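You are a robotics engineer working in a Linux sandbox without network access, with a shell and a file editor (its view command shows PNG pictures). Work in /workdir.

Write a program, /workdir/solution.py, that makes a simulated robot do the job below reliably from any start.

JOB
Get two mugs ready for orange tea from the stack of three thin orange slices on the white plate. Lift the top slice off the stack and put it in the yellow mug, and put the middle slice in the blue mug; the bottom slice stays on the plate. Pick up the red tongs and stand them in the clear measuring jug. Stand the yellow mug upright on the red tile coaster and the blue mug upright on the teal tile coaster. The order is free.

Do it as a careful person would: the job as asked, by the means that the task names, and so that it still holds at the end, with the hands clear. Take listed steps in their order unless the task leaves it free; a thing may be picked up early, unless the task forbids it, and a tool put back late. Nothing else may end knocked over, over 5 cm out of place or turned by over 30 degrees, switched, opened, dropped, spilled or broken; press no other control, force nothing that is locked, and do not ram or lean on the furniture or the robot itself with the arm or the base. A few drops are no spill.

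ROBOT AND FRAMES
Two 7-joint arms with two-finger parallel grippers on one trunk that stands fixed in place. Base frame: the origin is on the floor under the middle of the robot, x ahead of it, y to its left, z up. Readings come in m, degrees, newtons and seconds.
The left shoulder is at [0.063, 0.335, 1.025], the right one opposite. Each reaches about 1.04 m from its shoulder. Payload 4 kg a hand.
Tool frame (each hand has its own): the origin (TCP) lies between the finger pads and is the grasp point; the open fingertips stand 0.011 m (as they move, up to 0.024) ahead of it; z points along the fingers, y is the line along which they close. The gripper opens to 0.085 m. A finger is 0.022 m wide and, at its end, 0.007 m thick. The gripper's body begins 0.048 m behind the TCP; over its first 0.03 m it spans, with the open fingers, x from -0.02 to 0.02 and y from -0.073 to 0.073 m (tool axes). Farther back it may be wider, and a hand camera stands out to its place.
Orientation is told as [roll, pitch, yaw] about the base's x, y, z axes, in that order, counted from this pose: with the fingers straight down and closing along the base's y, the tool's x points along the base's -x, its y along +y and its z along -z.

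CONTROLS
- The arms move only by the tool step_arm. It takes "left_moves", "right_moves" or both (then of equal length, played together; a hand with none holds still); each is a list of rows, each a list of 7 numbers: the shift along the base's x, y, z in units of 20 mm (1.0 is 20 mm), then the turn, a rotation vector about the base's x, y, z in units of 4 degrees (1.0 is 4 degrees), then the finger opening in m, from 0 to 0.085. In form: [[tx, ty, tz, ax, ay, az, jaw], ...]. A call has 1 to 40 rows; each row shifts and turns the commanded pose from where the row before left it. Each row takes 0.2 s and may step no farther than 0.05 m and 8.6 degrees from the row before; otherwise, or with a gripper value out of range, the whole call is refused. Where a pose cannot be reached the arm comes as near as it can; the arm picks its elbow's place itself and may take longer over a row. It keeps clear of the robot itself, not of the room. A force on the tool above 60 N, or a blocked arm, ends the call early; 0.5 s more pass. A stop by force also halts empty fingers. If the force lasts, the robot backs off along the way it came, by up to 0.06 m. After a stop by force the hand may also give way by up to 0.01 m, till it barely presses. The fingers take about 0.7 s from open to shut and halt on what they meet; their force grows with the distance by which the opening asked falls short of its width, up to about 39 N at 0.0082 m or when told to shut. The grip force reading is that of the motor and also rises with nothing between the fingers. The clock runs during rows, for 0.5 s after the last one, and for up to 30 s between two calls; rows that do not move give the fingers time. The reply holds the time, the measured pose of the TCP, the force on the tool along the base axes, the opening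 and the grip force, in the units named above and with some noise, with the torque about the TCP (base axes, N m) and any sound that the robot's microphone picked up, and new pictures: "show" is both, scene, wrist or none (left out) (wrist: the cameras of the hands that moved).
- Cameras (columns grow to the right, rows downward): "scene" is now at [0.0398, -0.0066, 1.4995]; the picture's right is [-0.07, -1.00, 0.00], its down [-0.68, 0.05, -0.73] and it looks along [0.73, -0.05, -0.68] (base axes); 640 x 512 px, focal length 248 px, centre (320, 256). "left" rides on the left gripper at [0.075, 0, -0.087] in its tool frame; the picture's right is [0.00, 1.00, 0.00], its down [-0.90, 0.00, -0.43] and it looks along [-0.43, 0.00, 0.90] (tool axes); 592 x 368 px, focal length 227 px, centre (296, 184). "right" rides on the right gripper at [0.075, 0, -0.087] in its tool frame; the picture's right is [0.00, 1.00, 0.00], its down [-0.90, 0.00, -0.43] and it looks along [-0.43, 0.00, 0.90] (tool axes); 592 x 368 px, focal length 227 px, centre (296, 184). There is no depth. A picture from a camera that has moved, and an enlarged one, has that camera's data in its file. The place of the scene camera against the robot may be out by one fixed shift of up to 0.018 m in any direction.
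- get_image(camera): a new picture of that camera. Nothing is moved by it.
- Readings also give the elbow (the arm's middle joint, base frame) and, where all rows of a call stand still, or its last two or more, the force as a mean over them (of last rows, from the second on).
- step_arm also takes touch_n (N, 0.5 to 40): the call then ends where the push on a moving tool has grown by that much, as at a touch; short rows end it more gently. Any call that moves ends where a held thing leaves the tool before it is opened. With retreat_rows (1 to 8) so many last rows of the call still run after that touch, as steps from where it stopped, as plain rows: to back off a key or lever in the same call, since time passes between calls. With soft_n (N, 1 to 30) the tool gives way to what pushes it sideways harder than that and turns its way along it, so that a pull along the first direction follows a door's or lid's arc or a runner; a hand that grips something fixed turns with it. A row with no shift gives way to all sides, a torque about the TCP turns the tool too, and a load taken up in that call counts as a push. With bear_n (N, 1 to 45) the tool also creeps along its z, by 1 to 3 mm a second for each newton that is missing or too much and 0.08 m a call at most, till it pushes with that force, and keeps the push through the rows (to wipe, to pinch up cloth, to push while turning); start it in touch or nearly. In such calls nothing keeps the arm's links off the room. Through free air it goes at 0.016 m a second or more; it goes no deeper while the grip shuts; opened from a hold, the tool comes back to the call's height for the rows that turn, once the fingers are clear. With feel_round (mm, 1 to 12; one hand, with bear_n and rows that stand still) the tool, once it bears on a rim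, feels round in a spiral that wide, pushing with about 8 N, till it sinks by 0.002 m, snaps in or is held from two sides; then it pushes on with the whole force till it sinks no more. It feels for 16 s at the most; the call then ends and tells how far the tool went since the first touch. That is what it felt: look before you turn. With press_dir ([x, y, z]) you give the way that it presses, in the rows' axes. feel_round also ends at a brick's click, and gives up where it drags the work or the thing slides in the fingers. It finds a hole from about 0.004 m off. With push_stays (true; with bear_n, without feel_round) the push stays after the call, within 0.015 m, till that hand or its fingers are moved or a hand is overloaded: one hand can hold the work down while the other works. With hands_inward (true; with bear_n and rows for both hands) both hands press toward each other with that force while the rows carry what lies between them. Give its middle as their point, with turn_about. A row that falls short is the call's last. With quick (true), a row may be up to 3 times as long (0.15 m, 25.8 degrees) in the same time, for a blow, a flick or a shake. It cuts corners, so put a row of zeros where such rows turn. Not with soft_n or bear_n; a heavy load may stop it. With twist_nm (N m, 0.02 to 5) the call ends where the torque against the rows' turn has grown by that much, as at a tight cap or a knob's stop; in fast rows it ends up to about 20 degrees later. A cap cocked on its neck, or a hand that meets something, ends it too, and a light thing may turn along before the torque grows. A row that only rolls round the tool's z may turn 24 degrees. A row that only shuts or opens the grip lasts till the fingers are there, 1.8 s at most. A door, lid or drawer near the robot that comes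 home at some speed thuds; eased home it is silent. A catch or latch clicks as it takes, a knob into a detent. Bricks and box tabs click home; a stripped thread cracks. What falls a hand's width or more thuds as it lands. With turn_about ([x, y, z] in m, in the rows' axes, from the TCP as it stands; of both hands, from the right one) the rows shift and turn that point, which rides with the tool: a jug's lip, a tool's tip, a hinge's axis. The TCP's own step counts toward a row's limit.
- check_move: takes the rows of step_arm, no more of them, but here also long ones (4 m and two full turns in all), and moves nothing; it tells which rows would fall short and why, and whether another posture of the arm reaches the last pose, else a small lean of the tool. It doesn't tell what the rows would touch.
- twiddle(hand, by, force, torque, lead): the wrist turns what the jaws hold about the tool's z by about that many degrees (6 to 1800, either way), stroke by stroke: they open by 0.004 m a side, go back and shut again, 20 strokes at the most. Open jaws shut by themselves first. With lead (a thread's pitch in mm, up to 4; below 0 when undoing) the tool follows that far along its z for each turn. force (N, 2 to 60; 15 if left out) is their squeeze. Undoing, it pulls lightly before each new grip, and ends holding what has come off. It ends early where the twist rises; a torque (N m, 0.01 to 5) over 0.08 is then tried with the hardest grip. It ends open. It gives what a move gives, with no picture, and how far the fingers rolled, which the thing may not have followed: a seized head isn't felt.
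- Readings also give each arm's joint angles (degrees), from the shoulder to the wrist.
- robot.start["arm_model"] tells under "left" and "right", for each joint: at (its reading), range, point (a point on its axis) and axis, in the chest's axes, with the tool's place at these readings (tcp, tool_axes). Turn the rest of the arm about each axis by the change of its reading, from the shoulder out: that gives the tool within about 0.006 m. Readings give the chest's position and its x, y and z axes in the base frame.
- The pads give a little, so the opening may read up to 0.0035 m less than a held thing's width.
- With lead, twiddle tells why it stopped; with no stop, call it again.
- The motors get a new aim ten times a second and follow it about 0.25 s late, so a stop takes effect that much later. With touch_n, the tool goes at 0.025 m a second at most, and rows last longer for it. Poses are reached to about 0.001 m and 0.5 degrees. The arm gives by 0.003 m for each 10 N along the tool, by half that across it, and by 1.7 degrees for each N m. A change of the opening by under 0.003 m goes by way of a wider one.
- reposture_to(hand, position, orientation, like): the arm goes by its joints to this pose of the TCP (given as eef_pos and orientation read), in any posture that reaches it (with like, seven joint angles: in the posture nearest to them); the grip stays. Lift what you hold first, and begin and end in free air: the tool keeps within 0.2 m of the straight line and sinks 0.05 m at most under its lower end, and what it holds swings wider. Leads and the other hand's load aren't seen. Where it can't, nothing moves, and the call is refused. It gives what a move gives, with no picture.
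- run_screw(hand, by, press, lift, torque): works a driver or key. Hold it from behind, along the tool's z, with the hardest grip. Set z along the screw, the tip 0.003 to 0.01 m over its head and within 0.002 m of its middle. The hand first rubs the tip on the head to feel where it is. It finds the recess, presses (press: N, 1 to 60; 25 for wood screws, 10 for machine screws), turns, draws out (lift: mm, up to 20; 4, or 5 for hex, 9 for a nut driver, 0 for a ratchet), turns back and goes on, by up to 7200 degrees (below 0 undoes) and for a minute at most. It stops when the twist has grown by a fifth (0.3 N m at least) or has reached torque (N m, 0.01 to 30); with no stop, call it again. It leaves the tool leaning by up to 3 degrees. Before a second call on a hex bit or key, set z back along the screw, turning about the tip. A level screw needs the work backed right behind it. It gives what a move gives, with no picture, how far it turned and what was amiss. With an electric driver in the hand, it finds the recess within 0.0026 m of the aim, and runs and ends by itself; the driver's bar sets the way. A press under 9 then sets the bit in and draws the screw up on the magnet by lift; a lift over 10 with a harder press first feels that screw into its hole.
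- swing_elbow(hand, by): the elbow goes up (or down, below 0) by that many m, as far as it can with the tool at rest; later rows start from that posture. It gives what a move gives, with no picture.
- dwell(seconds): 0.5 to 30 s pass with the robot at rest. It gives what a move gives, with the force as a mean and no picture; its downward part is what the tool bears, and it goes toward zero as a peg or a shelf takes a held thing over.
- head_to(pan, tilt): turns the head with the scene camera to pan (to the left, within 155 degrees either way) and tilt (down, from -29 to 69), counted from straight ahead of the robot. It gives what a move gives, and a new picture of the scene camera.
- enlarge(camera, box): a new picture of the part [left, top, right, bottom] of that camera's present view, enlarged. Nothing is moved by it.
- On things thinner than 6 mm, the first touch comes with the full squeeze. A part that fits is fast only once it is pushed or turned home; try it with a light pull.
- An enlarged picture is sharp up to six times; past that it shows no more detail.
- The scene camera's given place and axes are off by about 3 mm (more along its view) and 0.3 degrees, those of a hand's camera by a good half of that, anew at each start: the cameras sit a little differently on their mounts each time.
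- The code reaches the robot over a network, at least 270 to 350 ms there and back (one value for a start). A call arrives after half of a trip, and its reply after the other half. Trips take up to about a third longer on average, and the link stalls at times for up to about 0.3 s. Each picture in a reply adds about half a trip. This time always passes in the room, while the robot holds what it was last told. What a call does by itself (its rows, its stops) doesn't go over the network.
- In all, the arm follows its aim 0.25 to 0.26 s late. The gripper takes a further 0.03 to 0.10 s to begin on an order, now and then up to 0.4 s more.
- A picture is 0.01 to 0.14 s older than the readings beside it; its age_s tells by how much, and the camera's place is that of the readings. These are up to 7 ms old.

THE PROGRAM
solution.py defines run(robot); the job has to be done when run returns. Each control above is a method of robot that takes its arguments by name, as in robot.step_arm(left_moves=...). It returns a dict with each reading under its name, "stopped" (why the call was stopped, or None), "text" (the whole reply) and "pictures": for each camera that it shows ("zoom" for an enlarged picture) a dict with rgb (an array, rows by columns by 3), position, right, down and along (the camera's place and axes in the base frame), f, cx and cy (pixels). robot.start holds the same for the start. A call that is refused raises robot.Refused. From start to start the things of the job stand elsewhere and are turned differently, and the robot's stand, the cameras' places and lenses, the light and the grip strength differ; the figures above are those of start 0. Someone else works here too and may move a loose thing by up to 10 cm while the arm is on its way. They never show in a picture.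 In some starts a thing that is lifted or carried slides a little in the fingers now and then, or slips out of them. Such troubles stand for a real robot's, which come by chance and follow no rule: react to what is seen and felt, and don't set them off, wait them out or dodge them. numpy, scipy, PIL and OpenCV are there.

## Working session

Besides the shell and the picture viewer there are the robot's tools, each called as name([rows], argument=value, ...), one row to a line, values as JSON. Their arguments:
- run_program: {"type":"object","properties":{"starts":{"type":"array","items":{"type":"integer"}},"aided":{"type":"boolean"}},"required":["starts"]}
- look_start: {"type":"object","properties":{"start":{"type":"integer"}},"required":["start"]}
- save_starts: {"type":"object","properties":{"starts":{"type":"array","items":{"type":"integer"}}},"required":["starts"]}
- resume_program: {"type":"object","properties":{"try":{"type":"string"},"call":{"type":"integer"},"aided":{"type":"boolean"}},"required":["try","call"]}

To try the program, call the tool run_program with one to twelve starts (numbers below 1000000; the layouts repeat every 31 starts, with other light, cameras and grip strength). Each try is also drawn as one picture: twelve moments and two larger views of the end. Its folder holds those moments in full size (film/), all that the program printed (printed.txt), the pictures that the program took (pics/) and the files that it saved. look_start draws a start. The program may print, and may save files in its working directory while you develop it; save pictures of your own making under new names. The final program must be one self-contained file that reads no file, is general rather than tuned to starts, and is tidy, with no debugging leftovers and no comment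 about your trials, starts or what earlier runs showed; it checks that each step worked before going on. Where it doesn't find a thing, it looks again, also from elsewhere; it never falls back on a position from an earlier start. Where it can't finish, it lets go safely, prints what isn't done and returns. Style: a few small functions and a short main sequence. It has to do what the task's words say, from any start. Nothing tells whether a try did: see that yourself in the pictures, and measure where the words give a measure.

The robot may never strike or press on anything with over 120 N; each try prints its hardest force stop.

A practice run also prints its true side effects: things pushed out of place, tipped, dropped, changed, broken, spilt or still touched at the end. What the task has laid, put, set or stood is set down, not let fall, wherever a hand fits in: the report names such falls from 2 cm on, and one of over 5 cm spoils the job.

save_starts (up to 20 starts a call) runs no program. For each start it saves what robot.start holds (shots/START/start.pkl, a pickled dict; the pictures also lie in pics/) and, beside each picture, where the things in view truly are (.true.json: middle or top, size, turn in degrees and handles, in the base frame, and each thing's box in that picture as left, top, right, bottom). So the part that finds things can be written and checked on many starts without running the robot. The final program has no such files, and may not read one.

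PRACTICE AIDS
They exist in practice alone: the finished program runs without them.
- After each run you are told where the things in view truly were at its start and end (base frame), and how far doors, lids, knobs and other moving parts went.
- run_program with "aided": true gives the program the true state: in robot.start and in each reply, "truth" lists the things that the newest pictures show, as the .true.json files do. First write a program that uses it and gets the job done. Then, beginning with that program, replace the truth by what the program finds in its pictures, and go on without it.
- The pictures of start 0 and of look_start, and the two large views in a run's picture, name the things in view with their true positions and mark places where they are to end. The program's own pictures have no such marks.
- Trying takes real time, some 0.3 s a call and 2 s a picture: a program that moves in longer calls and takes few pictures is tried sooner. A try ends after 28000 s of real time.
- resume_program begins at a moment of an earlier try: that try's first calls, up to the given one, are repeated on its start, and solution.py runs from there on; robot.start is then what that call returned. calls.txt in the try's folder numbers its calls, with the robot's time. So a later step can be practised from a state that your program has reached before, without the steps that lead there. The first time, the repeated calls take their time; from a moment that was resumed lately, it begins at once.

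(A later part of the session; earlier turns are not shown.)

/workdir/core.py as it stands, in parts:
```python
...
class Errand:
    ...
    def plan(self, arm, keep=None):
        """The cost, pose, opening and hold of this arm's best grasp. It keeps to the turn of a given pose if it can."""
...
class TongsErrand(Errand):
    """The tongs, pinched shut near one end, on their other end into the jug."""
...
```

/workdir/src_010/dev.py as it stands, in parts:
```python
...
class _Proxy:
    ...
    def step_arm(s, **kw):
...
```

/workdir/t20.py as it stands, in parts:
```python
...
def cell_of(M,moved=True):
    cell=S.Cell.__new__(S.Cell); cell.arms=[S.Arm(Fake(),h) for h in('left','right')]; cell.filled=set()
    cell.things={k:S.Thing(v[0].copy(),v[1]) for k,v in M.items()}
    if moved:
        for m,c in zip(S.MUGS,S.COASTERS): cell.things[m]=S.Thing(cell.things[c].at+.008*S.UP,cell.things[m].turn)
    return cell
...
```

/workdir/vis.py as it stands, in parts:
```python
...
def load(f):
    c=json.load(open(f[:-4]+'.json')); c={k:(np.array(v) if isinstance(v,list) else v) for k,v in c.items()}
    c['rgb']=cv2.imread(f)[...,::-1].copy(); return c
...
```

```bash
cd /workdir && grep -n -B6 -A8 "left the tool" runs/018_start46/log.txt | cut -c1-230 | head -60; echo; grep -n -B4 -A6 "left the tool" runs/018_start37/log.txt | cut -c1-230 | head -40
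```

```text
46-15 t57 r 2  [ 0.561 -0.333  0.936] err [1.0 -0.1 0.2] jaw 0.000 w 0.0000 g 32 F [0 1 1] J [-15 34 -23 84 14 65 34] 
47-  TOP 0.0288 [ 0.5602 -0.3329]
48-16 t59 r 2  [ 0.561 -0.333  0.936] err [1.0 -0.1 0.0] jaw 0.080 w 0.0800 g 0 F [0 0 -0] J [-15 34 -23 84 14 65 34] 
49-17 t62 r 9 touch [ 0.559 -0.333  0.92 ] err [0.1 -0.2 -0.1] jaw 0.080 w 0.0800 g 0 F [-1 -0 0] J [-15 34 -23 86 14 62 34] 
50-18 t63 r 3 touch [ 0.56  -0.333  0.916] err [0.3 -0.0 -0.3] jaw 0.080 w 0.0800 g 0 F [0 0 0] J [-14 35 -23 86 14 62 34] 
51-19 t65 r 2  [ 0.56  -0.333  0.916] err [0.3 -0.0 -0.3] jaw 0.066 w 0.0663 g 0 F [-1 -0 -1] J [-14 35 -23 86 14 62 34] 
52:20 t67 r 2  [ 0.56  -0.333  0.916] err [0.2 -0.0 -0.8] jaw 0.056 w 0.0585 g 0 F [0 -0 -0] J [-14 35 -23 86 14 62 34] stopped in row 2 (right hand): the held thing left the tool; the commanded pose is now the measured one
53:21 t69 r 2  [ 0.56  -0.333  0.916] err [0.1 0.2 0.1] jaw 0.052 w 0.0535 g 0 F [0 1 0] J [-14 35 -23 86 14 62 34] stopped in row 2 (right hand): the held thing left the tool; the commanded pose is now the measured one
54:22 t70 r 5  [ 0.56  -0.332  0.916] err [-0.3 0.1 -24.8] jaw 0.052 w 0.0525 g 1 F [-0 1 1] J [-14 35 -23 86 14 62 34] stopped in row 1 (right hand): the held thing left the tool; the commanded pose is now the measured one
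55:TROUBLE the right arm fell short or was stopped: stopped in row 1 (right hand): the held thing left the tool; the commanded pose is now the measured one
56-23 t73 r 2  [ 0.56  -0.332  0.917] err [-0.2 0.1 1.1] jaw 0.080 w 0.0803 g 0 F [-0 -0 0] J [-14 35 -23 86 14 62 34] 
57-24 t76 r 12  [ 0.507 -0.385  0.993] err [0.1 0.1 1.5] jaw 0.080 w 0.0803 g 0 F [1 -1 0] J [-24 24 -24 88 10 70 43] 
58-  PLACE [0.512 0.152 0.995] az45 t8 xaz45 0.0s
59-25 t80 r 14  [0.468 0.109 1.072] err [0.2 1.5 1.9] jaw 0.080 w 0.0803 g 0 F [1 0 -0] J [35 38 -28 52 18 86 -12] 
60-26 t81 r 1 look [0.468 0.109 1.072] err [0.2 1.1 2.2] jaw 0.080 w 0.0803 g 0 F [-0 1 -1] J [35 38 -28 52 18 85 -12] 
61-  V ruddiness -0.01
62-27 t82 r 1  [0.468 0.109 1.072] err [0.2 1.1 2.1] jaw 0.085 w 0.0852 g 0 F [-0 0 0] J [35 38 -28 52 18 85 -12] 
63-28 t89 r 28  [ 0.502 -0.851  1.221] err [2.3 -1.2 1.3] jaw 0.085 w 0.0852 g 0 F [-0 0 0] J [-47 16 4 80 -2 30 2] 

123-47 t146 r 2  [ 0.559 -0.462  0.927] err [-0.5 0.2 -0.9] jaw 0.080 w 0.0801 g 0 F [0 0 -0] J [-18 34 -5 82 3 64 -32] 
124-48 t149 r 9 touch [ 0.558 -0.463  0.912] err [-1.4 -0.6 -0.3] jaw 0.080 w 0.0801 g 0 F [0 0 0] J [-18 35 -5 84 3 62 -32] 
125-49 t150 r 3 touch [ 0.559 -0.461  0.908] err [-1.3 0.1 -1.1] jaw 0.080 w 0.0801 g 0 F [-0 1 -0] J [-18 35 -5 84 3 61 -33] 
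126-50 t152 r 2  [ 0.559 -0.461  0.908] err [-1.3 0.1 -0.9] jaw 0.066 w 0.0662 g 0 F [-0 -1 -0] J [-18 35 -5 84 3 61 -33] 
127:51 t155 r 2  [ 0.559 -0.461  0.909] err [-1.2 -0.0 -0.3] jaw 0.056 w 0.0565 g 2 F [-0 -0 -1] J [-18 35 -5 84 3 61 -33] stopped in row 2 (right hand): the held thing left the tool; the commanded pose is now the measured one
128-52 t157 r 5  [ 0.559 -0.461  0.934] err [-0.4 0.0 0.1] jaw 0.056 w 0.0565 g 2 F [0 0 -1] J [-18 34 -5 82 3 65 -32] 
129-      T orange slice [0.559, -0.461, 0.917] yaw 90.0 tilt 0 [0.913, 0.921] tool [-0.2 -0.3 16.8]
130-  PLACE [ 0.464 -0.218  0.991] az0 t0 xaz-45 0.0s
131-53 t162 r 20  [ 0.557 -0.181  1.01 ] err [0.1 0.8 -0.8] jaw 0.056 w 0.0565 g 1 F [-0 1 -0] J [12 30 -7 72 4 77 -64] 
132-      T orange slice [0.557, -0.181, 0.994] yaw 90.0 tilt 0 [0.99, 0.998] tool [-0.3 0.0 16.0]
133-54 t163 r 1 look [ 0.557 -0.181  1.01 ] err [0.2 0.9 -1.0] jaw 0.056 w 0.0565 g 2 F [0 -1 -0] J [12 31 -7 72 4 77 -64] 
```

```bash
cd /workdir && cat exp_tmpl.py; echo ------; cat solution.py | head -60; ls runs/018_start46; sed -n 15,24p runs/018_start46/calls.txt | cut -c1-200
```

```text
def run(robot):
    def g(jaws, dz=0):
        o = robot.step_arm(right_moves=[[0,0,dz,0,0,0,j] for j in jaws])
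        print(jaws, o["clock"], o["right_width"], o["right_gripper_force"], o["right_force"], o["right_eef_pos"], o["stopped"], [l for l in o["text"].split("\n") if "heard" in l])
    SEQ
    g([0.08])
------
import cv2, numpy as np
def run(robot):
    def g(jaws, dz=0, **k):
        o = robot.step_arm(right_moves=[[0,0,dz,0,0,0,j] for j in jaws], **k)
        print(jaws[0], dz, o["clock"], o["right_width"], o["right_gripper_force"], o["right_force"], o["right_eef_pos"][2], (o["stopped"] or "")[:30], [(t["centre"], t["size"], t["tilt"]) for t in o.get("truth", []) if "slice" in t["name"] and t["centre"][1] < -0.2 and t["centre"][2] > 0.888], [l for l in o["text"].split("\n") if "heard" in l])
        return o
    ims = []
    def shot():
        ims.append(cv2.resize(robot.enlarge(camera="right", box=[196, 110, 396, 270])["pictures"]["zoom"]["rgb"], (700, 560)))
    g([0.08], show="wrist"); shot()
    g([0.057]*2); shot()
    g([0.046]*2); shot()
    g([0.08]*2); shot()
    cv2.imwrite("crush.png", np.vstack([np.hstack(ims[:2]), np.hstack(ims[2:])])[..., ::-1])
    print([t for t in g([0.08], show="wrist")["truth"] if "slice" in t["name"]])
    for j in (0.060, 0.056, 0.052, 0.048):
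        g([j]); g([0.07])
calls.txt
film
film.png
log.txt
pics
printed.txt
solution.py
15 57.1 s step_arm
16 59.2 s step_arm
17 61.8 s step_arm
18 63.3 s step_arm
19 64.8 s step_arm
20 66.9 s step_arm
21 69.0 s step_arm
22 70.1 s step_arm
23 72.6 s step_arm
24 75.8 s step_arm
```

```bash
cd /workdir && cat > solution.py <<'E'
def run(robot):
    def g(jaws, dz=0):
        return robot.step_arm(right_moves=[[0,0,dz/20/len(jaws),0,0,0,j] for j in jaws])
    for dz in (2.5, -1.5, -1, -1, -1):
        g([0.066]*2, dz)
        out = []
        for i in range(5):
            o = g([0.0555]*2)
            out.append("%.1f/%.1f%s" % (o["right_width"]*1000, o["right_gripper_force"], "L" if o["stopped"] else ""))
            g([0.066]*2)
        print(o["right_eef_pos"][2], *out)
    g([0.08])
E
```

```text
(no output)
```

resume_program(try="018_start46", call=19, aided=true)

```text
start 46: the program ran to its end; ended at 147 s after 56 calls; force stops 0; side effects: none; picture: runs/020_start46/film.png
truly, at the start (base frame, m): orange slice middle [0.56, -0.332, 0.9], turned 90.0 degrees; mug middle [0.532, 0.154, 0.92], turned -7.0 degrees; orange slice middle [0.56, -0.332, 0.892], turned 90.0 degrees; mug middle [0.446, -0.081, 0.92], turned -87.0 degrees; tongs middle [0.718, 0.426, 0.89], turned 107.0 degrees; measuring jug middle [0.517, 0.408, 0.947], turned -71.0 degrees; tile coaster middle [0.77, 0.092, 0.879], turned -48.0 degrees; tile coaster middle [0.857, -0.055, 0.879], turned -162.0 degrees; fruit plate middle [0.577, -0.302, 0.884], turned 90.0 degrees; orange slice middle [0.56, -0.332, 0.884], turned 90.0 degrees
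truly, at the end (base frame, m): orange slice middle [0.561, -0.332, 0.9], turned 90.0 degrees; mug middle [0.532, 0.154, 0.92], turned -7.0 degrees; orange slice middle [0.561, -0.333, 0.892], turned 90.0 degrees; mug middle [0.446, -0.081, 0.92], turned -87.0 degrees; tongs middle [0.718, 0.426, 0.89], turned 107.0 degrees; measuring jug middle [0.517, 0.408, 0.947], turned -71.0 degrees; tile coaster middle [0.77, 0.092, 0.879], turned -48.0 degrees; tile coaster middle [0.857, -0.055, 0.879], turned -162.0 degrees; orange slice middle [0.559, -0.332, 0.884], turned 90.0 degrees; fruit plate middle [0.577, -0.302, 0.884], turned 90.0 degrees; repellent bottle middle [0.58, 0.735, 0.953], turned 16.0 degrees; candle jar lid middle [0.675, 0.72, 0.97], turned 90.0 degrees; hand gel bottle middle [0.585, 0.66, 0.975], turned -18.0 degrees; citronella candle jar middle [0.675, 0.72, 0.925], turned 90.0 degrees; tea tin lid middle [0.652, 0.64, 0.948], turned 90.0 degrees; cutlery top drawer middle [0.651, -0.522, 0.59], slid to 0.0 (shut 0.0, open 0.425)
truly, parts that move: cutlery top drawer slides from 0 (shut) to 425 (open) mm: 0 at the start, 0 to 0 on the way, 0 at the end
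0.9189 55.8/3.9 55.9/3.5 56.0/4.1 56.4/3.0 56.3/3.5
0.9169 56.0/4.3 56.2/4.2 56.4/4.1 58.3/0.1L 56.1/0.1
0.916 56.1/0.0 55.9/0.0 56.0/0.0 56.2/0.0 56.0/0.1
0.9153 56.0/0.2 55.8/0.1 56.2/0.0 55.9/0.1 55.9/0.0
0.9149 54.7/2.6 55.6/0.7 55.7/0.2 57.6/0.0L 56.3/0.8
```

```bash
cd /workdir && cat > solution.py <<'E'
def run(robot):
    def g(jaws, dz=0):
        return robot.step_arm(right_moves=[[0,0,dz/20/len(jaws),0,0,0,j] for j in jaws])
    g([0.066]*2, 0.5)
    for k in range(5):
        out = []
        for i in range(8):
            t = g([0.0658])["clock"]
            o = g([0.0627, 0.0596, 0.0565, 0.0565])
            out.append("%.1f/%.1f%s" % (o["right_width"]*1000, o["right_gripper_force"], "L" if o["stopped"] else ""))
        print(o["right_eef_pos"][2], "%.1fs" % (o["clock"] - t), *out)
    g([0.08])
E
```

```text
(no output)
```

resume_program(try="018_start46", call=19, aided=true)

```text
start 46: the program ran to its end; ended at 186 s after 82 calls; force stops 0; side effects: none; picture: runs/021_start46/film.png
truly, at the start (base frame, m): orange slice middle [0.56, -0.332, 0.9], turned 90.0 degrees; mug middle [0.532, 0.154, 0.92], turned -7.0 degrees; orange slice middle [0.56, -0.332, 0.892], turned 90.0 degrees; mug middle [0.446, -0.081, 0.92], turned -87.0 degrees; tongs middle [0.718, 0.426, 0.89], turned 107.0 degrees; measuring jug middle [0.517, 0.408, 0.947], turned -71.0 degrees; tile coaster middle [0.77, 0.092, 0.879], turned -48.0 degrees; tile coaster middle [0.857, -0.055, 0.879], turned -162.0 degrees; fruit plate middle [0.577, -0.302, 0.884], turned 90.0 degrees; orange slice middle [0.56, -0.332, 0.884], turned 90.0 degrees
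truly, at the end (base frame, m): orange slice middle [0.56, -0.333, 0.9], turned 90.0 degrees; mug middle [0.532, 0.154, 0.92], turned -7.0 degrees; orange slice middle [0.56, -0.332, 0.892], turned 90.0 degrees; mug middle [0.446, -0.081, 0.92], turned -87.0 degrees; tongs middle [0.718, 0.426, 0.89], turned 107.0 degrees; measuring jug middle [0.517, 0.408, 0.947], turned -71.0 degrees; tile coaster middle [0.77, 0.092, 0.879], turned -48.0 degrees; tile coaster middle [0.857, -0.055, 0.879], turned -162.0 degrees; orange slice middle [0.56, -0.332, 0.884], turned 90.0 degrees; fruit plate middle [0.577, -0.302, 0.884], turned 90.0 degrees; repellent bottle middle [0.58, 0.735, 0.953], turned 16.0 degrees; candle jar lid middle [0.675, 0.72, 0.97], turned 90.0 degrees; hand gel bottle middle [0.585, 0.66, 0.975], turned -18.0 degrees; citronella candle jar middle [0.675, 0.72, 0.925], turned 90.0 degrees; tea tin lid middle [0.652, 0.64, 0.948], turned 90.0 degrees; cutlery top drawer middle [0.651, -0.522, 0.59], slid to 0.0 (shut 0.0, open 0.425)
truly, parts that move: cutlery top drawer slides from 0 (shut) to 425 (open) mm: 0 at the start, 0 to 0 on the way, 0 at the end
0.9171 1.6s 57.4/1.7L 59.1/0.1L 56.8/0.0 56.6/1.0 56.8/0.8 56.9/0.3 56.7/0.7 56.8/0.8
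0.9171 1.8s 56.9/0.3 56.8/0.7 56.5/0.2 57.3/0.1 56.8/0.0 56.7/1.3 56.8/0.5 56.6/0.6
0.9172 1.7s 56.8/0.2 56.6/0.6 56.9/1.0 56.6/1.1 56.9/0.9 56.9/0.2 57.0/0.0 57.2/0.0
0.9172 1.7s 56.7/1.3 56.7/1.5 57.1/0.0 56.9/0.7 56.9/0.8 57.0/0.0 56.9/1.8 57.1/0.1
0.9172 1.7s 56.6/0.4 57.1/0.0 57.1/1.3 56.9/0.2 57.0/0.7 57.0/0.4 56.6/0.2 56.9/1.4
```

```bash
cd /workdir && cat > solution.py <<'E'
def run(robot):
    def g(jaws, dz=0, turn=0):
        return robot.step_arm(right_moves=[[0,0,dz/20/len(jaws),0,0,turn/4/len(jaws),j] for j in jaws])
    g([0.08]*2, 0.5)
    for k in range(3):
        out = []
        for i in range(16):
            o = g([0.0555]*2)
            out.append("%.1f/%.1f%s" % (o["right_width"]*1000, o["right_gripper_force"], "L" if o["stopped"] else ""))
            if o["stopped"] or o["right_gripper_force"] < 1.5:
                g([0.08]); o = g([0.0555]*2)
                out.append("again %.1f/%.1f%s" % (o["right_width"]*1000, o["right_gripper_force"], "L" if o["stopped"] else ""))
                break
            g([0.08])
        print(o["right_eef_pos"][2], *out)
        g([0.08]); g([0.08]*12, 0, (-90, 45, 0)[k])
E
```

```text
(no output)
```

resume_program(try="018_start46", call=19, aided=true)

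```text
start 46: the program ran to its end; ended at 125 s after 38 calls; force stops 0; side effects: none; picture: runs/022_start46/film.png
truly, at the start (base frame, m): orange slice middle [0.56, -0.332, 0.9], turned 90.0 degrees; mug middle [0.532, 0.154, 0.92], turned -7.0 degrees; orange slice middle [0.56, -0.332, 0.892], turned 90.0 degrees; mug middle [0.446, -0.081, 0.92], turned -87.0 degrees; tongs middle [0.718, 0.426, 0.89], turned 107.0 degrees; measuring jug middle [0.517, 0.408, 0.947], turned -71.0 degrees; tile coaster middle [0.77, 0.092, 0.879], turned -48.0 degrees; tile coaster middle [0.857, -0.055, 0.879], turned -162.0 degrees; fruit plate middle [0.577, -0.302, 0.884], turned 90.0 degrees; orange slice middle [0.56, -0.332, 0.884], turned 90.0 degrees
truly, at the end (base frame, m): orange slice middle [0.56, -0.333, 0.9], turned 90.0 degrees; mug middle [0.532, 0.154, 0.92], turned -7.0 degrees; orange slice middle [0.56, -0.332, 0.892], turned 90.0 degrees; mug middle [0.446, -0.081, 0.92], turned -87.0 degrees; tongs middle [0.718, 0.426, 0.89], turned 107.0 degrees; measuring jug middle [0.517, 0.408, 0.947], turned -71.0 degrees; tile coaster middle [0.77, 0.092, 0.879], turned -48.0 degrees; tile coaster middle [0.857, -0.055, 0.879], turned -162.0 degrees; orange slice middle [0.56, -0.332, 0.884], turned 90.0 degrees; fruit plate middle [0.577, -0.302, 0.884], turned 90.0 degrees; repellent bottle middle [0.58, 0.735, 0.953], turned 16.0 degrees; candle jar lid middle [0.675, 0.72, 0.97], turned 90.0 degrees; hand gel bottle middle [0.585, 0.66, 0.975], turned -18.0 degrees; citronella candle jar middle [0.675, 0.72, 0.925], turned 90.0 degrees; tea tin lid middle [0.652, 0.64, 0.948], turned 90.0 degrees; cutlery top drawer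 middle [0.651, -0.522, 0.59], slid to 0.0 (shut 0.0, open 0.425)
truly, parts that move: cutlery top drawer slides from 0 (shut) to 425 (open) mm: 0 at the start, 0 to 0 on the way, 0 at the end
0.9166 56.1/5.9 56.2/3.2 56.3/3.3 56.3/4.0 56.1/5.1 56.9/3.0 56.5/3.2 56.4/4.0 56.3/3.8 56.3/4.5 58.0/0.1L again 56.5/1.3
0.9171 52.6/25.0 55.7/1.3 again 56.0/1.4
0.9169 56.6/0.9 again 55.1/3.3
```

```bash
cd /workdir && for d in runs/008_* runs/009_* runs/010_* runs/018_*; do s=$(grep -E "^[0-9]+ t.*left the tool" $d/log.txt | awk '{for(i=1;i<=NF;i++){if($i=="jaw"){j=$(i+1)}; if($i=="row") r=$(i+1)}; printf "%s(%s,row%s/%s,jaw%s) ", $1,$2,r,$4,j}'); [ -n "$s" ] && echo "$(basename $d): $s"; done | sort -t t -k3 -n | cut -c1-200; python3 lg.py 018_start40 50 100 | cut -c1-200 | grep -v "^ F\|PLAN" | tail -32
```

```text
008_start0: 46(t137,row6/6,jaw0.052) 
008_start9: 44(t138,row14/14,jaw0.052) 
018_start9: 22(t72,row19/27,jaw0.056) 
008_start11: 44(t137,row5/11,jaw0.052) 
009_start12: 21(t81,row18/29,jaw0.052) 51(t185,row16/19,jaw0.052) 
010_start12: 102(t298,row6/6,jaw0.000) 
018_start12: 53(t159,row8/15,jaw0.056) 
010_start34: 23(t78,row9/9,jaw0.052) 
010_start37: 77(t220,row6/6,jaw0.000) 
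018_start37: 51(t155,row2/2,jaw0.056) 
018_start40: 22(t77,row27/27,jaw0.056) 88(t269,row16/16,jaw0.056) 
010_start41: 160(t454,row14/14,jaw0.000) 
018_start41: 130(t379,row11/19,jaw0.000) 
010_start46: 50(t151,row1/5,jaw0.052) 
018_start46: 20(t67,row2/2,jaw0.056) 21(t69,row2/2,jaw0.052) 22(t70,row1/5,jaw0.052) 
018_start47: 22(t76,row28/28,jaw0.056) 88(t268,row8/10,jaw0.056) 
74 t234 r 1 look [ 0.484 -0.266 1.058] err [-1.1 -0.2 -1.8] jaw 0.080 w 0.0802 g 0 F [-0 1 -1]
75 t239 r 16 touch [ 0.485 -0.266 0.986] err [-1.4 -1.2 -0.1] jaw 0.080 w 0.0802 g 0 F [-1 0 0]
76 t240 r 1 look [ 0.485 -0.266 0.986] err [-1.4 -1.2 0.1] jaw 0.080 w 0.0802 g 0 F [0 -0 0]
77 t244 r 10 [ 0.559 -0.266 0.944] err [-1.0 -0.9 -0.2] jaw 0.000 w 0.0000 g 19 F [-0 0 -0]
78 t247 r 25 touch [ 0.56 -0.266 0.92 ] err [-1.5 -1.7 22.0] jaw 0.000 w 0.0000 g 14 F [-1 0 1] TOUCH r14
79 t248 r 2 [ 0.56 -0.266 0.928] err [0.0 -0.3 0.0] jaw 0.000 w 0.0000 g 20 F [-0 0 -0]
 TOP 0.0207 [ 0.5599 -0.2651]
80 t250 r 2 [ 0.559 -0.266 0.927] err [-0.1 -0.2 -0.3] jaw 0.080 w 0.0802 g 0 F [0 -1 0]
81 t253 r 9 touch [ 0.561 -0.265 0.911] err [0.6 0.3 -0.8] jaw 0.080 w 0.0802 g 0 F [0 0 0]
82 t254 r 3 touch [ 0.559 -0.266 0.909] err [-0.1 -0.4 -0.7] jaw 0.080 w 0.0802 g 0 F [-0 -0 -0]
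83 t256 r 2 [ 0.559 -0.266 0.909] err [-0.1 -0.4 -0.8] jaw 0.066 w 0.0663 g 0 F [0 0 0]
84 t258 r 2 [ 0.559 -0.266 0.909] err [-0.1 -0.3 -0.4] jaw 0.056 w 0.0573 g 3 F [-0 0 1]
 T orange slice [0.56, -0.266, 0.892] yaw 90.0 tilt 0 [0.888, 0.896] tool [0.7 0.3 17.0]
85 t259 r 5 [ 0.56 -0.265 0.934] err [0.1 0.4 -0.2] jaw 0.056 w 0.0573 g 3 F [1 -0 1]
 T orange slice [0.56, -0.265, 0.917] yaw 90.0 tilt 0 [0.913, 0.921] tool [0.5 -0.0 17.2]
 PLACE [0.486 0.021 0.991] az0 t0 xaz0 0.0s
86 t263 r 13 [ 0.512 -0.082 1.006] err [0.1 -0.2 -0.8] jaw 0.056 w 0.0573 g 4 F [-1 0 0]
 T orange slice [0.513, -0.082, 0.989] yaw 90.0 tilt 0 [0.985, 0.993] tool [0.7 0.3 17.2]
87 t264 r 1 look [ 0.512 -0.082 1.006] err [0.2 -0.5 -0.5] jaw 0.056 w 0.0573 g 4 F [0 0 -0]
 PLACE [0.486 0.021 0.991] az0 t0 xaz0 0.0s
88 t269 r 16 [0.496 0.022 1.01 ] err [9.7 1.0 -0.9] jaw 0.056 w 0.0553 g 0 F [0 -1 0] J [30 37 -18 62 11 82 -46] stopped in row 16 (right hand): the held thing left the tool
 T orange slice [0.513, 0.026, 0.969] yaw 90.0 tilt 0 [0.965, 0.973] tool [17.2 -4.4 40.9]
TROUBLE the right arm fell short or was stopped: stopped in row 16 (right hand): the held thing left the tool
89 t270 r 2 [0.496 0.021 1.01 ] err [0.3 -0.1 0.1] jaw 0.080 w 0.0800 g 0 F [0 1 1]
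90 t274 r 12 [0.421 0.022 1.085] err [-0.3 -0.0 0.1] jaw 0.080 w 0.0800 g 0 F [0 1 1]
 PLACE [0.486 0.021 0.991] az0 t0 xaz0 0.0s
91 t275 r 2 [0.412 0.02 1.066] err [0.5 -0.5 -0.2] jaw 0.080 w 0.0800 g 0 F [-0 0 -0]
92 t276 r 1 look [0.412 0.02 1.066] err [0.6 -0.5 -0.1] jaw 0.080 w 0.0800 g 0 F [0 2 1]
 V ruddiness 0.81
93 t277 r 1 [0.412 0.02 1.066] err [0.6 -0.5 -0.1] jaw 0.085 w 0.0852 g 0 F [1 -1 0]
94 t285 r 28 [ 0.499 -0.851 1.219] err [-1.4 -0.8 -1.3] jaw 0.085 w 0.0852 g 0 F [0 -1 -0]
END False
```

```bash
cd /workdir && grep -h "V find_stood" runs/018_*/log.txt runs/010_*/log.txt | awk '{printf "%s ", $3}'; echo; grep -E "T tongs|T measuring|find_stood|F jug" runs/018_start37/log.txt | tail -12 | cut -c1-160; ls runs/018_start37/pics | tail -12; cat t17.py | head -30
```

```text
0.78 0.78 0.78 0.76 0.74 0.44 0.49 0.65 0.73 0.74 0.61 0.81 0.71 0.53 0.71 0.75 0.70 0.72 0.61 0.73 0.66 0.77 0.66 0.82 0.76 
      T tongs [0.75, 0.256, 0.929] yaw 170.0 tilt 0 [0.914, 0.945] tool [26.0 -1.9 30.9]
      T tongs [0.653, 0.103, 1.081] yaw -163.0 tilt 63 [0.957, 1.205] tool [21.7 -1.9 41.4]
    F jug [0.519 0.15  0.875] -96 m0.37 d[1.0 0.5 0.0] 0.1s
      T tongs [0.515, 0.109, 1.196] yaw -178.0 tilt 90 [1.06, 1.332] tool [21.4 -1.9 41.1]
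    F jug [0.5095 0.1435 0.875 ] -81 m0.25 d[-9.5 -6.5 0.0] 0.1s
      T tongs [0.516, 0.109, 1.027] yaw -159.0 tilt 87 [0.89, 1.163] tool [22.0 -2.2 40.3]
      T measuring jug [0.52, 0.133, 0.947] yaw -88.0 tilt 0 [0.875, 1.02] tool [97.5 1.9 76.0]
      T tongs [0.534, 0.117, 1.006] yaw -86.0 tilt 60 [0.881, 1.13] tool [42.7 16.6 49.4]
    F jug [0.518 0.148 0.875] -90 m0.51 d[-1.0 -2.0 0.0] 0.6s
  V find_stood_tongs 0.44
    F jug [0.5175 0.1485 0.875 ] -87 m0.66 d[-0.5 0.5 0.0] 0.9s
  V find_stood_tongs 0.49
180_left.json
180_left.png
180_right.json
180_right.png
185_left.json
185_left.png
185_right.json
185_right.png
186_left.json
186_left.png
186_right.json
186_right.png
from tv2 import *
import pickle
L=pickle.load(open('layouts.pkl','rb'))
for st in (0,2,3,5,6,7,9,11,14):
    d='runs/008_start%d'%st; mk=run_views(d); G=run_surveys(d); c=newcell()
    for k,g in enumerate((G[0],G[1])):
        if k: c.filled={'yellow mug'}
        V=[mk(f) for f in g[:6]]; t=time.time(); miss=c.recognise(V)
        print(st,k,' '.join('%s %.2f'%(n[:3],t.match) for n,t in c.things.items()),'stray %.2f'%c.find('stray slice',V).match,miss,flush=True)
```

```bash
cd /workdir && cat t20.py; cat tq.py | head -60; python3 - <<'E'
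import pickle,numpy as np
L=pickle.load(open('layouts.pkl','rb'))
print(type(L), list(L[0].items())[:2] if isinstance(L[0],dict) else L[0])
E
```

```text
"""how often is there no tongs plan in jittered layouts; draws them"""
import pickle,sys,numpy as np,core as S,tq,cv2
from tp import Fake,desc
L=pickle.load(open('layouts.pkl','rb'))
def cell_of(M,moved=True):
    cell=S.Cell.__new__(S.Cell); cell.arms=[S.Arm(Fake(),h) for h in('left','right')]; cell.filled=set()
    cell.things={k:S.Thing(v[0].copy(),v[1]) for k,v in M.items()}
    if moved:
        for m,c in zip(S.MUGS,S.COASTERS): cell.things[m]=S.Thing(cell.things[c].at+.008*S.UP,cell.things[m].turn)
    return cell
def draw(cell,txt):
    x,y=np.mgrid[1.15:.35:-.0025,.8:-.3:-.0025]; pts=np.stack([x,y,0*x],-1); im=np.full(x.shape+(3,),255,np.uint8)
    for k,t in cell.things.items():
        b=S.boxes_of({k:t})
        for r in b:
            top=r[8]-.875; r=r.copy(); r[7]=-1; im[S.gaps(pts,r[None])[...,0]<=0]=(0,0,255) if k=='tongs' else (int(220-top*900),)*3
    cv2.putText(im,txt,(5,20),0,.6,(255,0,0),1); return im
if __name__=='__main__':
    ims=[];C=[]
    for seed in range(int(sys.argv[1]),int(sys.argv[2])):
        rng=np.random.default_rng(seed); M=tq.jitter(L[list(L)[seed%len(L)]],rng)
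        if not M: continue
        c=[]
        for moved in (True,False):
            cell=cell_of(M,moved); e=S.TongsErrand(cell,'tongs','jug','')
            c.append(min(e.plan(a)[0] for a in cell.arms))
            if c[0]<50: break
        C.append(c[0])
        if c[0]>=50: ims.append(draw(cell_of(M),'%d %.0f %.0f'%(seed,*c))); print(seed,np.round(c),M['tongs'],M['jug'][0])
    print(len(C),np.percentile(C,[10,50,80,90]))
    ims=ims[:12]; ims+=[ims[0]*0]*(-len(ims)%4)
    cv2.imwrite('v/noplan.png',np.vstack([np.hstack(ims[i:i+4]) for i in range(0,len(ims),4)]))
"""planner + IK replica on known and jittered layouts"""
import pickle,core as S,numpy as np,time,sys,ik
from tp import Fake,desc
def raise_elbow(q):
    q=np.radians(q); G=ik.fk(q)[0]
    for _ in range(25):
        T,ps,ax=ik.fk(q); J=np.vstack([np.cross(ax,T[:3,3]-ps).T,ax.T]); n=np.linalg.svd(J)[2][-1]
        g=sum(np.cross(ax[i],ps[3]-ps[i])[2]*n[i] for i in range(3))
        if abs(g)<.02: break
        q=ik.solve(np.clip(q+.08*n*np.sign(g),ik.LIM[:,0],ik.LIM[:,1]),G)[0]
    return np.degrees(q)
class Sim:
    def __init__(s,arm): s.arm=arm; s.q=np.array(S.REST_JOINTS,float); s.e=0; s.gap=9; s.Q=[]
    def fine(s,stops,boxes):
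        a=s.arm; P=S.track([a.aim,*stops],.004); P=np.concatenate([S.blend(P[:-1],P[1:],np.full(len(P)-1,f)) for f in (0,.33,.66)]); balls=np.vstack([S.hand_body(a.jaw),a.load])
        c=S.margins(S.carried(P,balls),balls[:,3],boxes)*.03+.001; e=S.margins(S.carried(np.array([a.aim,stops[-1]]),balls),balls[:,3],boxes).min(0)*.03+.001
        return c.min(), (c.min(0)-e.clip(max=.025)).min()
    def go(s,stops,boxes):
        Q,e=ik.follow(s.q,list(stops),.03,s.arm.side); s.q=Q[-1]; s.e=max(s.e,e); s.Q+=list(Q); s.arm.aim=stops[-1]
        for q in Q[::2]:
            ps=ik.fk(np.radians(q))[1]; pts=np.vstack([np.linspace(ps[1],ps[3],5),np.linspace(ps[3],ps[5],5)])*[1,1 if s.arm.side=='left' else -1,1]
            s.gap=min(s.gap,S.gaps(pts,boxes).min()-.055)
def trial(L,tag,quiet=False):
    cell=S.Cell.__new__(S.Cell); cell.arms=[S.Arm(Fake(),h) for h in('left','right')]; cell.filled=set()
    cell.things={k:S.Thing(v[0].copy(),v[1]) for k,v in L.items()}
    slices=[S.SliceErrand(cell,'stack',m,'') for m in S.MUGS]; mugs=[S.MugErrand(cell,m,c,'') for m,c in zip(S.MUGS,S.COASTERS)]
    mugs.sort(key=lambda e:-cell.things[e.goal].at[0]); ways=[]
    for e in slices+mugs+[S.TongsErrand(cell,'tongs','jug','')]:
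        t=time.time(); e.tries=1
        for a in cell.arms: a.aim=a.rest; a.load=a.load[:0]; a.jaw=.085
        arm,pl=min(((a,e.plan(a)) for a in cell.arms),key=lambda c:c[1][0]); cost,g,arm.jaw,e.held=pl; e.arm=arm; sim=Sim(arm)
        msg=''
        try:
            if cost>=50: raise S.Trouble('no plan')
            B=cell.boxes(); sim.go(arm.route(S.aloft(e.standoff(g)),B),B); sim.q=raise_elbow(sim.q)
            sim.go([e.standoff(g),g,S.raised(g,e.lift)],B); arm.jaw={'S':.055,'M':.078,'T':.014}[type(e).__name__[0]]
            arm.load=np.c_[S.carried(e.held,e.body),e.body[:,3]]; p=e.best_place(); B=cell.boxes(e.load); a0=arm.aim
            w=arm.route(S.raised(p,e.entry),B); W=S.spot(np.concatenate([a0[None],w])); ln=np.linalg.norm(np.diff(W,axis=0),axis=1).sum(); ways.append(W)
            cl=sim.fine(w,B)
            sim.go([*w,p,e.retreat(p),S.aloft(e.retreat(p))],B)
            fr=g@e.held; Q=np.array(sim.Q)
            msg='%s | %s rise %.2f len %.2f xmin %.2f'%(desc(g),desc(p),W[:,2].max()-W[0,2],ln,W[1:3,0].min())
            if isinstance(e,S.SliceErrand): cell.filled.add(e.goal); cell.things['stack'].at[2]-=.008
            elif isinstance(e,S.MugErrand): f=p@e.held; cell.things[e.load]=S.Thing(S.spot(f),S.bearing(f[:3,0]))
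            else:
                msg+=' tips' if fr[:3,0]@S.heading(cell.things['tongs'].turn)>0 else ' HINGE'
                msg+=' roll %.0f'%np.degrees(np.arcsin(g[2,1]))
                cell.things['tongs stood']=cell.things['jug']; del cell.things['tongs']
            msg+=' | J2 %.0f J3 %.0f J5 %.0f J6 %.0f J7 %.0f gap %.2f'%(Q[:,1].max(),abs(Q[:,2]).max(),abs(Q[:,4]).max(),Q[:,5].min(),abs(Q[:,6]).max(),sim.gap)
            msg+=' clear %.3f %.3f %.1fs'%(*cl,time.time()-t)
            if cl[1]<-.008: msg+=' !!! clear'
            if sim.e>.002: msg+=' !!! short %.3f'%sim.e
            if sim.gap<.02: msg+=' !!! link'
            sim.e=0; sim.gap=9
            arm.load=arm.load[:0]; arm.jaw=.085; B=cell.boxes(); sim.go(arm.route(arm.rest.copy(),B),B)
            if sim.e>.002: msg+=' (back short)'
            if sim.gap<.02: msg+=' !!! link back'
        except S.Trouble as x: msg+=' !!! '+str(x)
        if not quiet or '!!!' in msg: print(tag,e.load[:6],e.goal[:6],arm.side[0],'%.1f'%cost,msg,flush=True)
    return ways
<class 'dict'> [('yellow mug', (array([0.47298067, 0.00186023, 0.875     ]), -19.0)), ('blue mug', (array([ 0.50204912, -0.15646134,  0.875     ]), -103.0))]
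```

```bash
cd /workdir && cat > t21.py <<'E'
"""tongs alone on the counter: best grasp cost by place and turn"""
import pickle,sys,numpy as np,core as S
from t20 import cell_of,L
print(*["%.2f,%.2f,%d"%(*L[k]['tongs'][0][:2],L[k]['tongs'][1]) for k in sorted(L)],sep=' | ')
M={k:v for k,v in L[0].items() if k in('jug',)}; M['jug']=(np.array([.52,.3,.875]),90.)
for y in (0.1,0.3,.5):
  for x in (.8,.85,.9,.95,1.0):
    row=[]
    for yaw in range(-180,180,30):
        M['tongs']=(np.array([x,y,.875]),float(yaw)); cell=cell_of(M,False); e=S.TongsErrand(cell,'tongs','jug','')
        row.append(min(e.plan(a)[0] for a in cell.arms))
    print(x,y,' '.join('%4.0f'%min(c,99) for c in row),flush=True)
E
python3 t21.py
```

```text
0.78,0.14,16 | 0.66,0.29,90 | 0.69,0.38,-151 | 0.62,0.28,108 | 0.97,0.24,-146 | 0.74,0.30,-159 | 0.75,0.26,177 | 0.64,-0.03,177 | 0.78,0.33,-154 | 0.74,0.30,5 | 0.73,0.14,-47 | 0.81,0.15,95 | 0.72,0.26,-53 | 0.65,0.24,-69 | 0.87,0.09,-70 | 0.73,0.43,107 | 0.79,0.38,67 | 0.81,0.19,-95 | 0.61,0.13,-91 | 0.76,0.30,-46
0.8 0.1    3    3    7    5    2    2    2    2    5    5    3    3
0.85 0.1    3    3    7    6    2    2    2    3    6   89    3    3
0.9 0.1    3    4    7   99    3    2    2    3    6   99    4    3
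0.95 0.1    4    5   99   99    5    3    3    4    8   99    6    3
1.0 0.1    4   99   99   99    8    4    4    8   99   99   99    4
0.8 0.3    3    3    3    5    2    2    2    2    3    5    3    3
0.85 0.3    3    3    4    8    3    2    2    2    3   38    3    3
0.9 0.3    3    3    7   99    4    2    2    2    5   99    5    3
0.95 0.3    3    3   99   99    6    2    2    3   38   99   99    3
1.0 0.3    4    4   99   99   99    3    3    3   99   99   99    4
0.8 0.5    3    3    3    6    5    2    2    2    2    5    4    3
0.85 0.5    3    3    3   91    5    2    2    2    2    7   87    3
0.9 0.5    3    3    4   99   88    3    2    2    3   99   99    3
0.95 0.5    3    3    6   99   99    4    3    3    5   99   99    4
1.0 0.5    4    4   99   99   99    5    3    3    8   99   99    6
```

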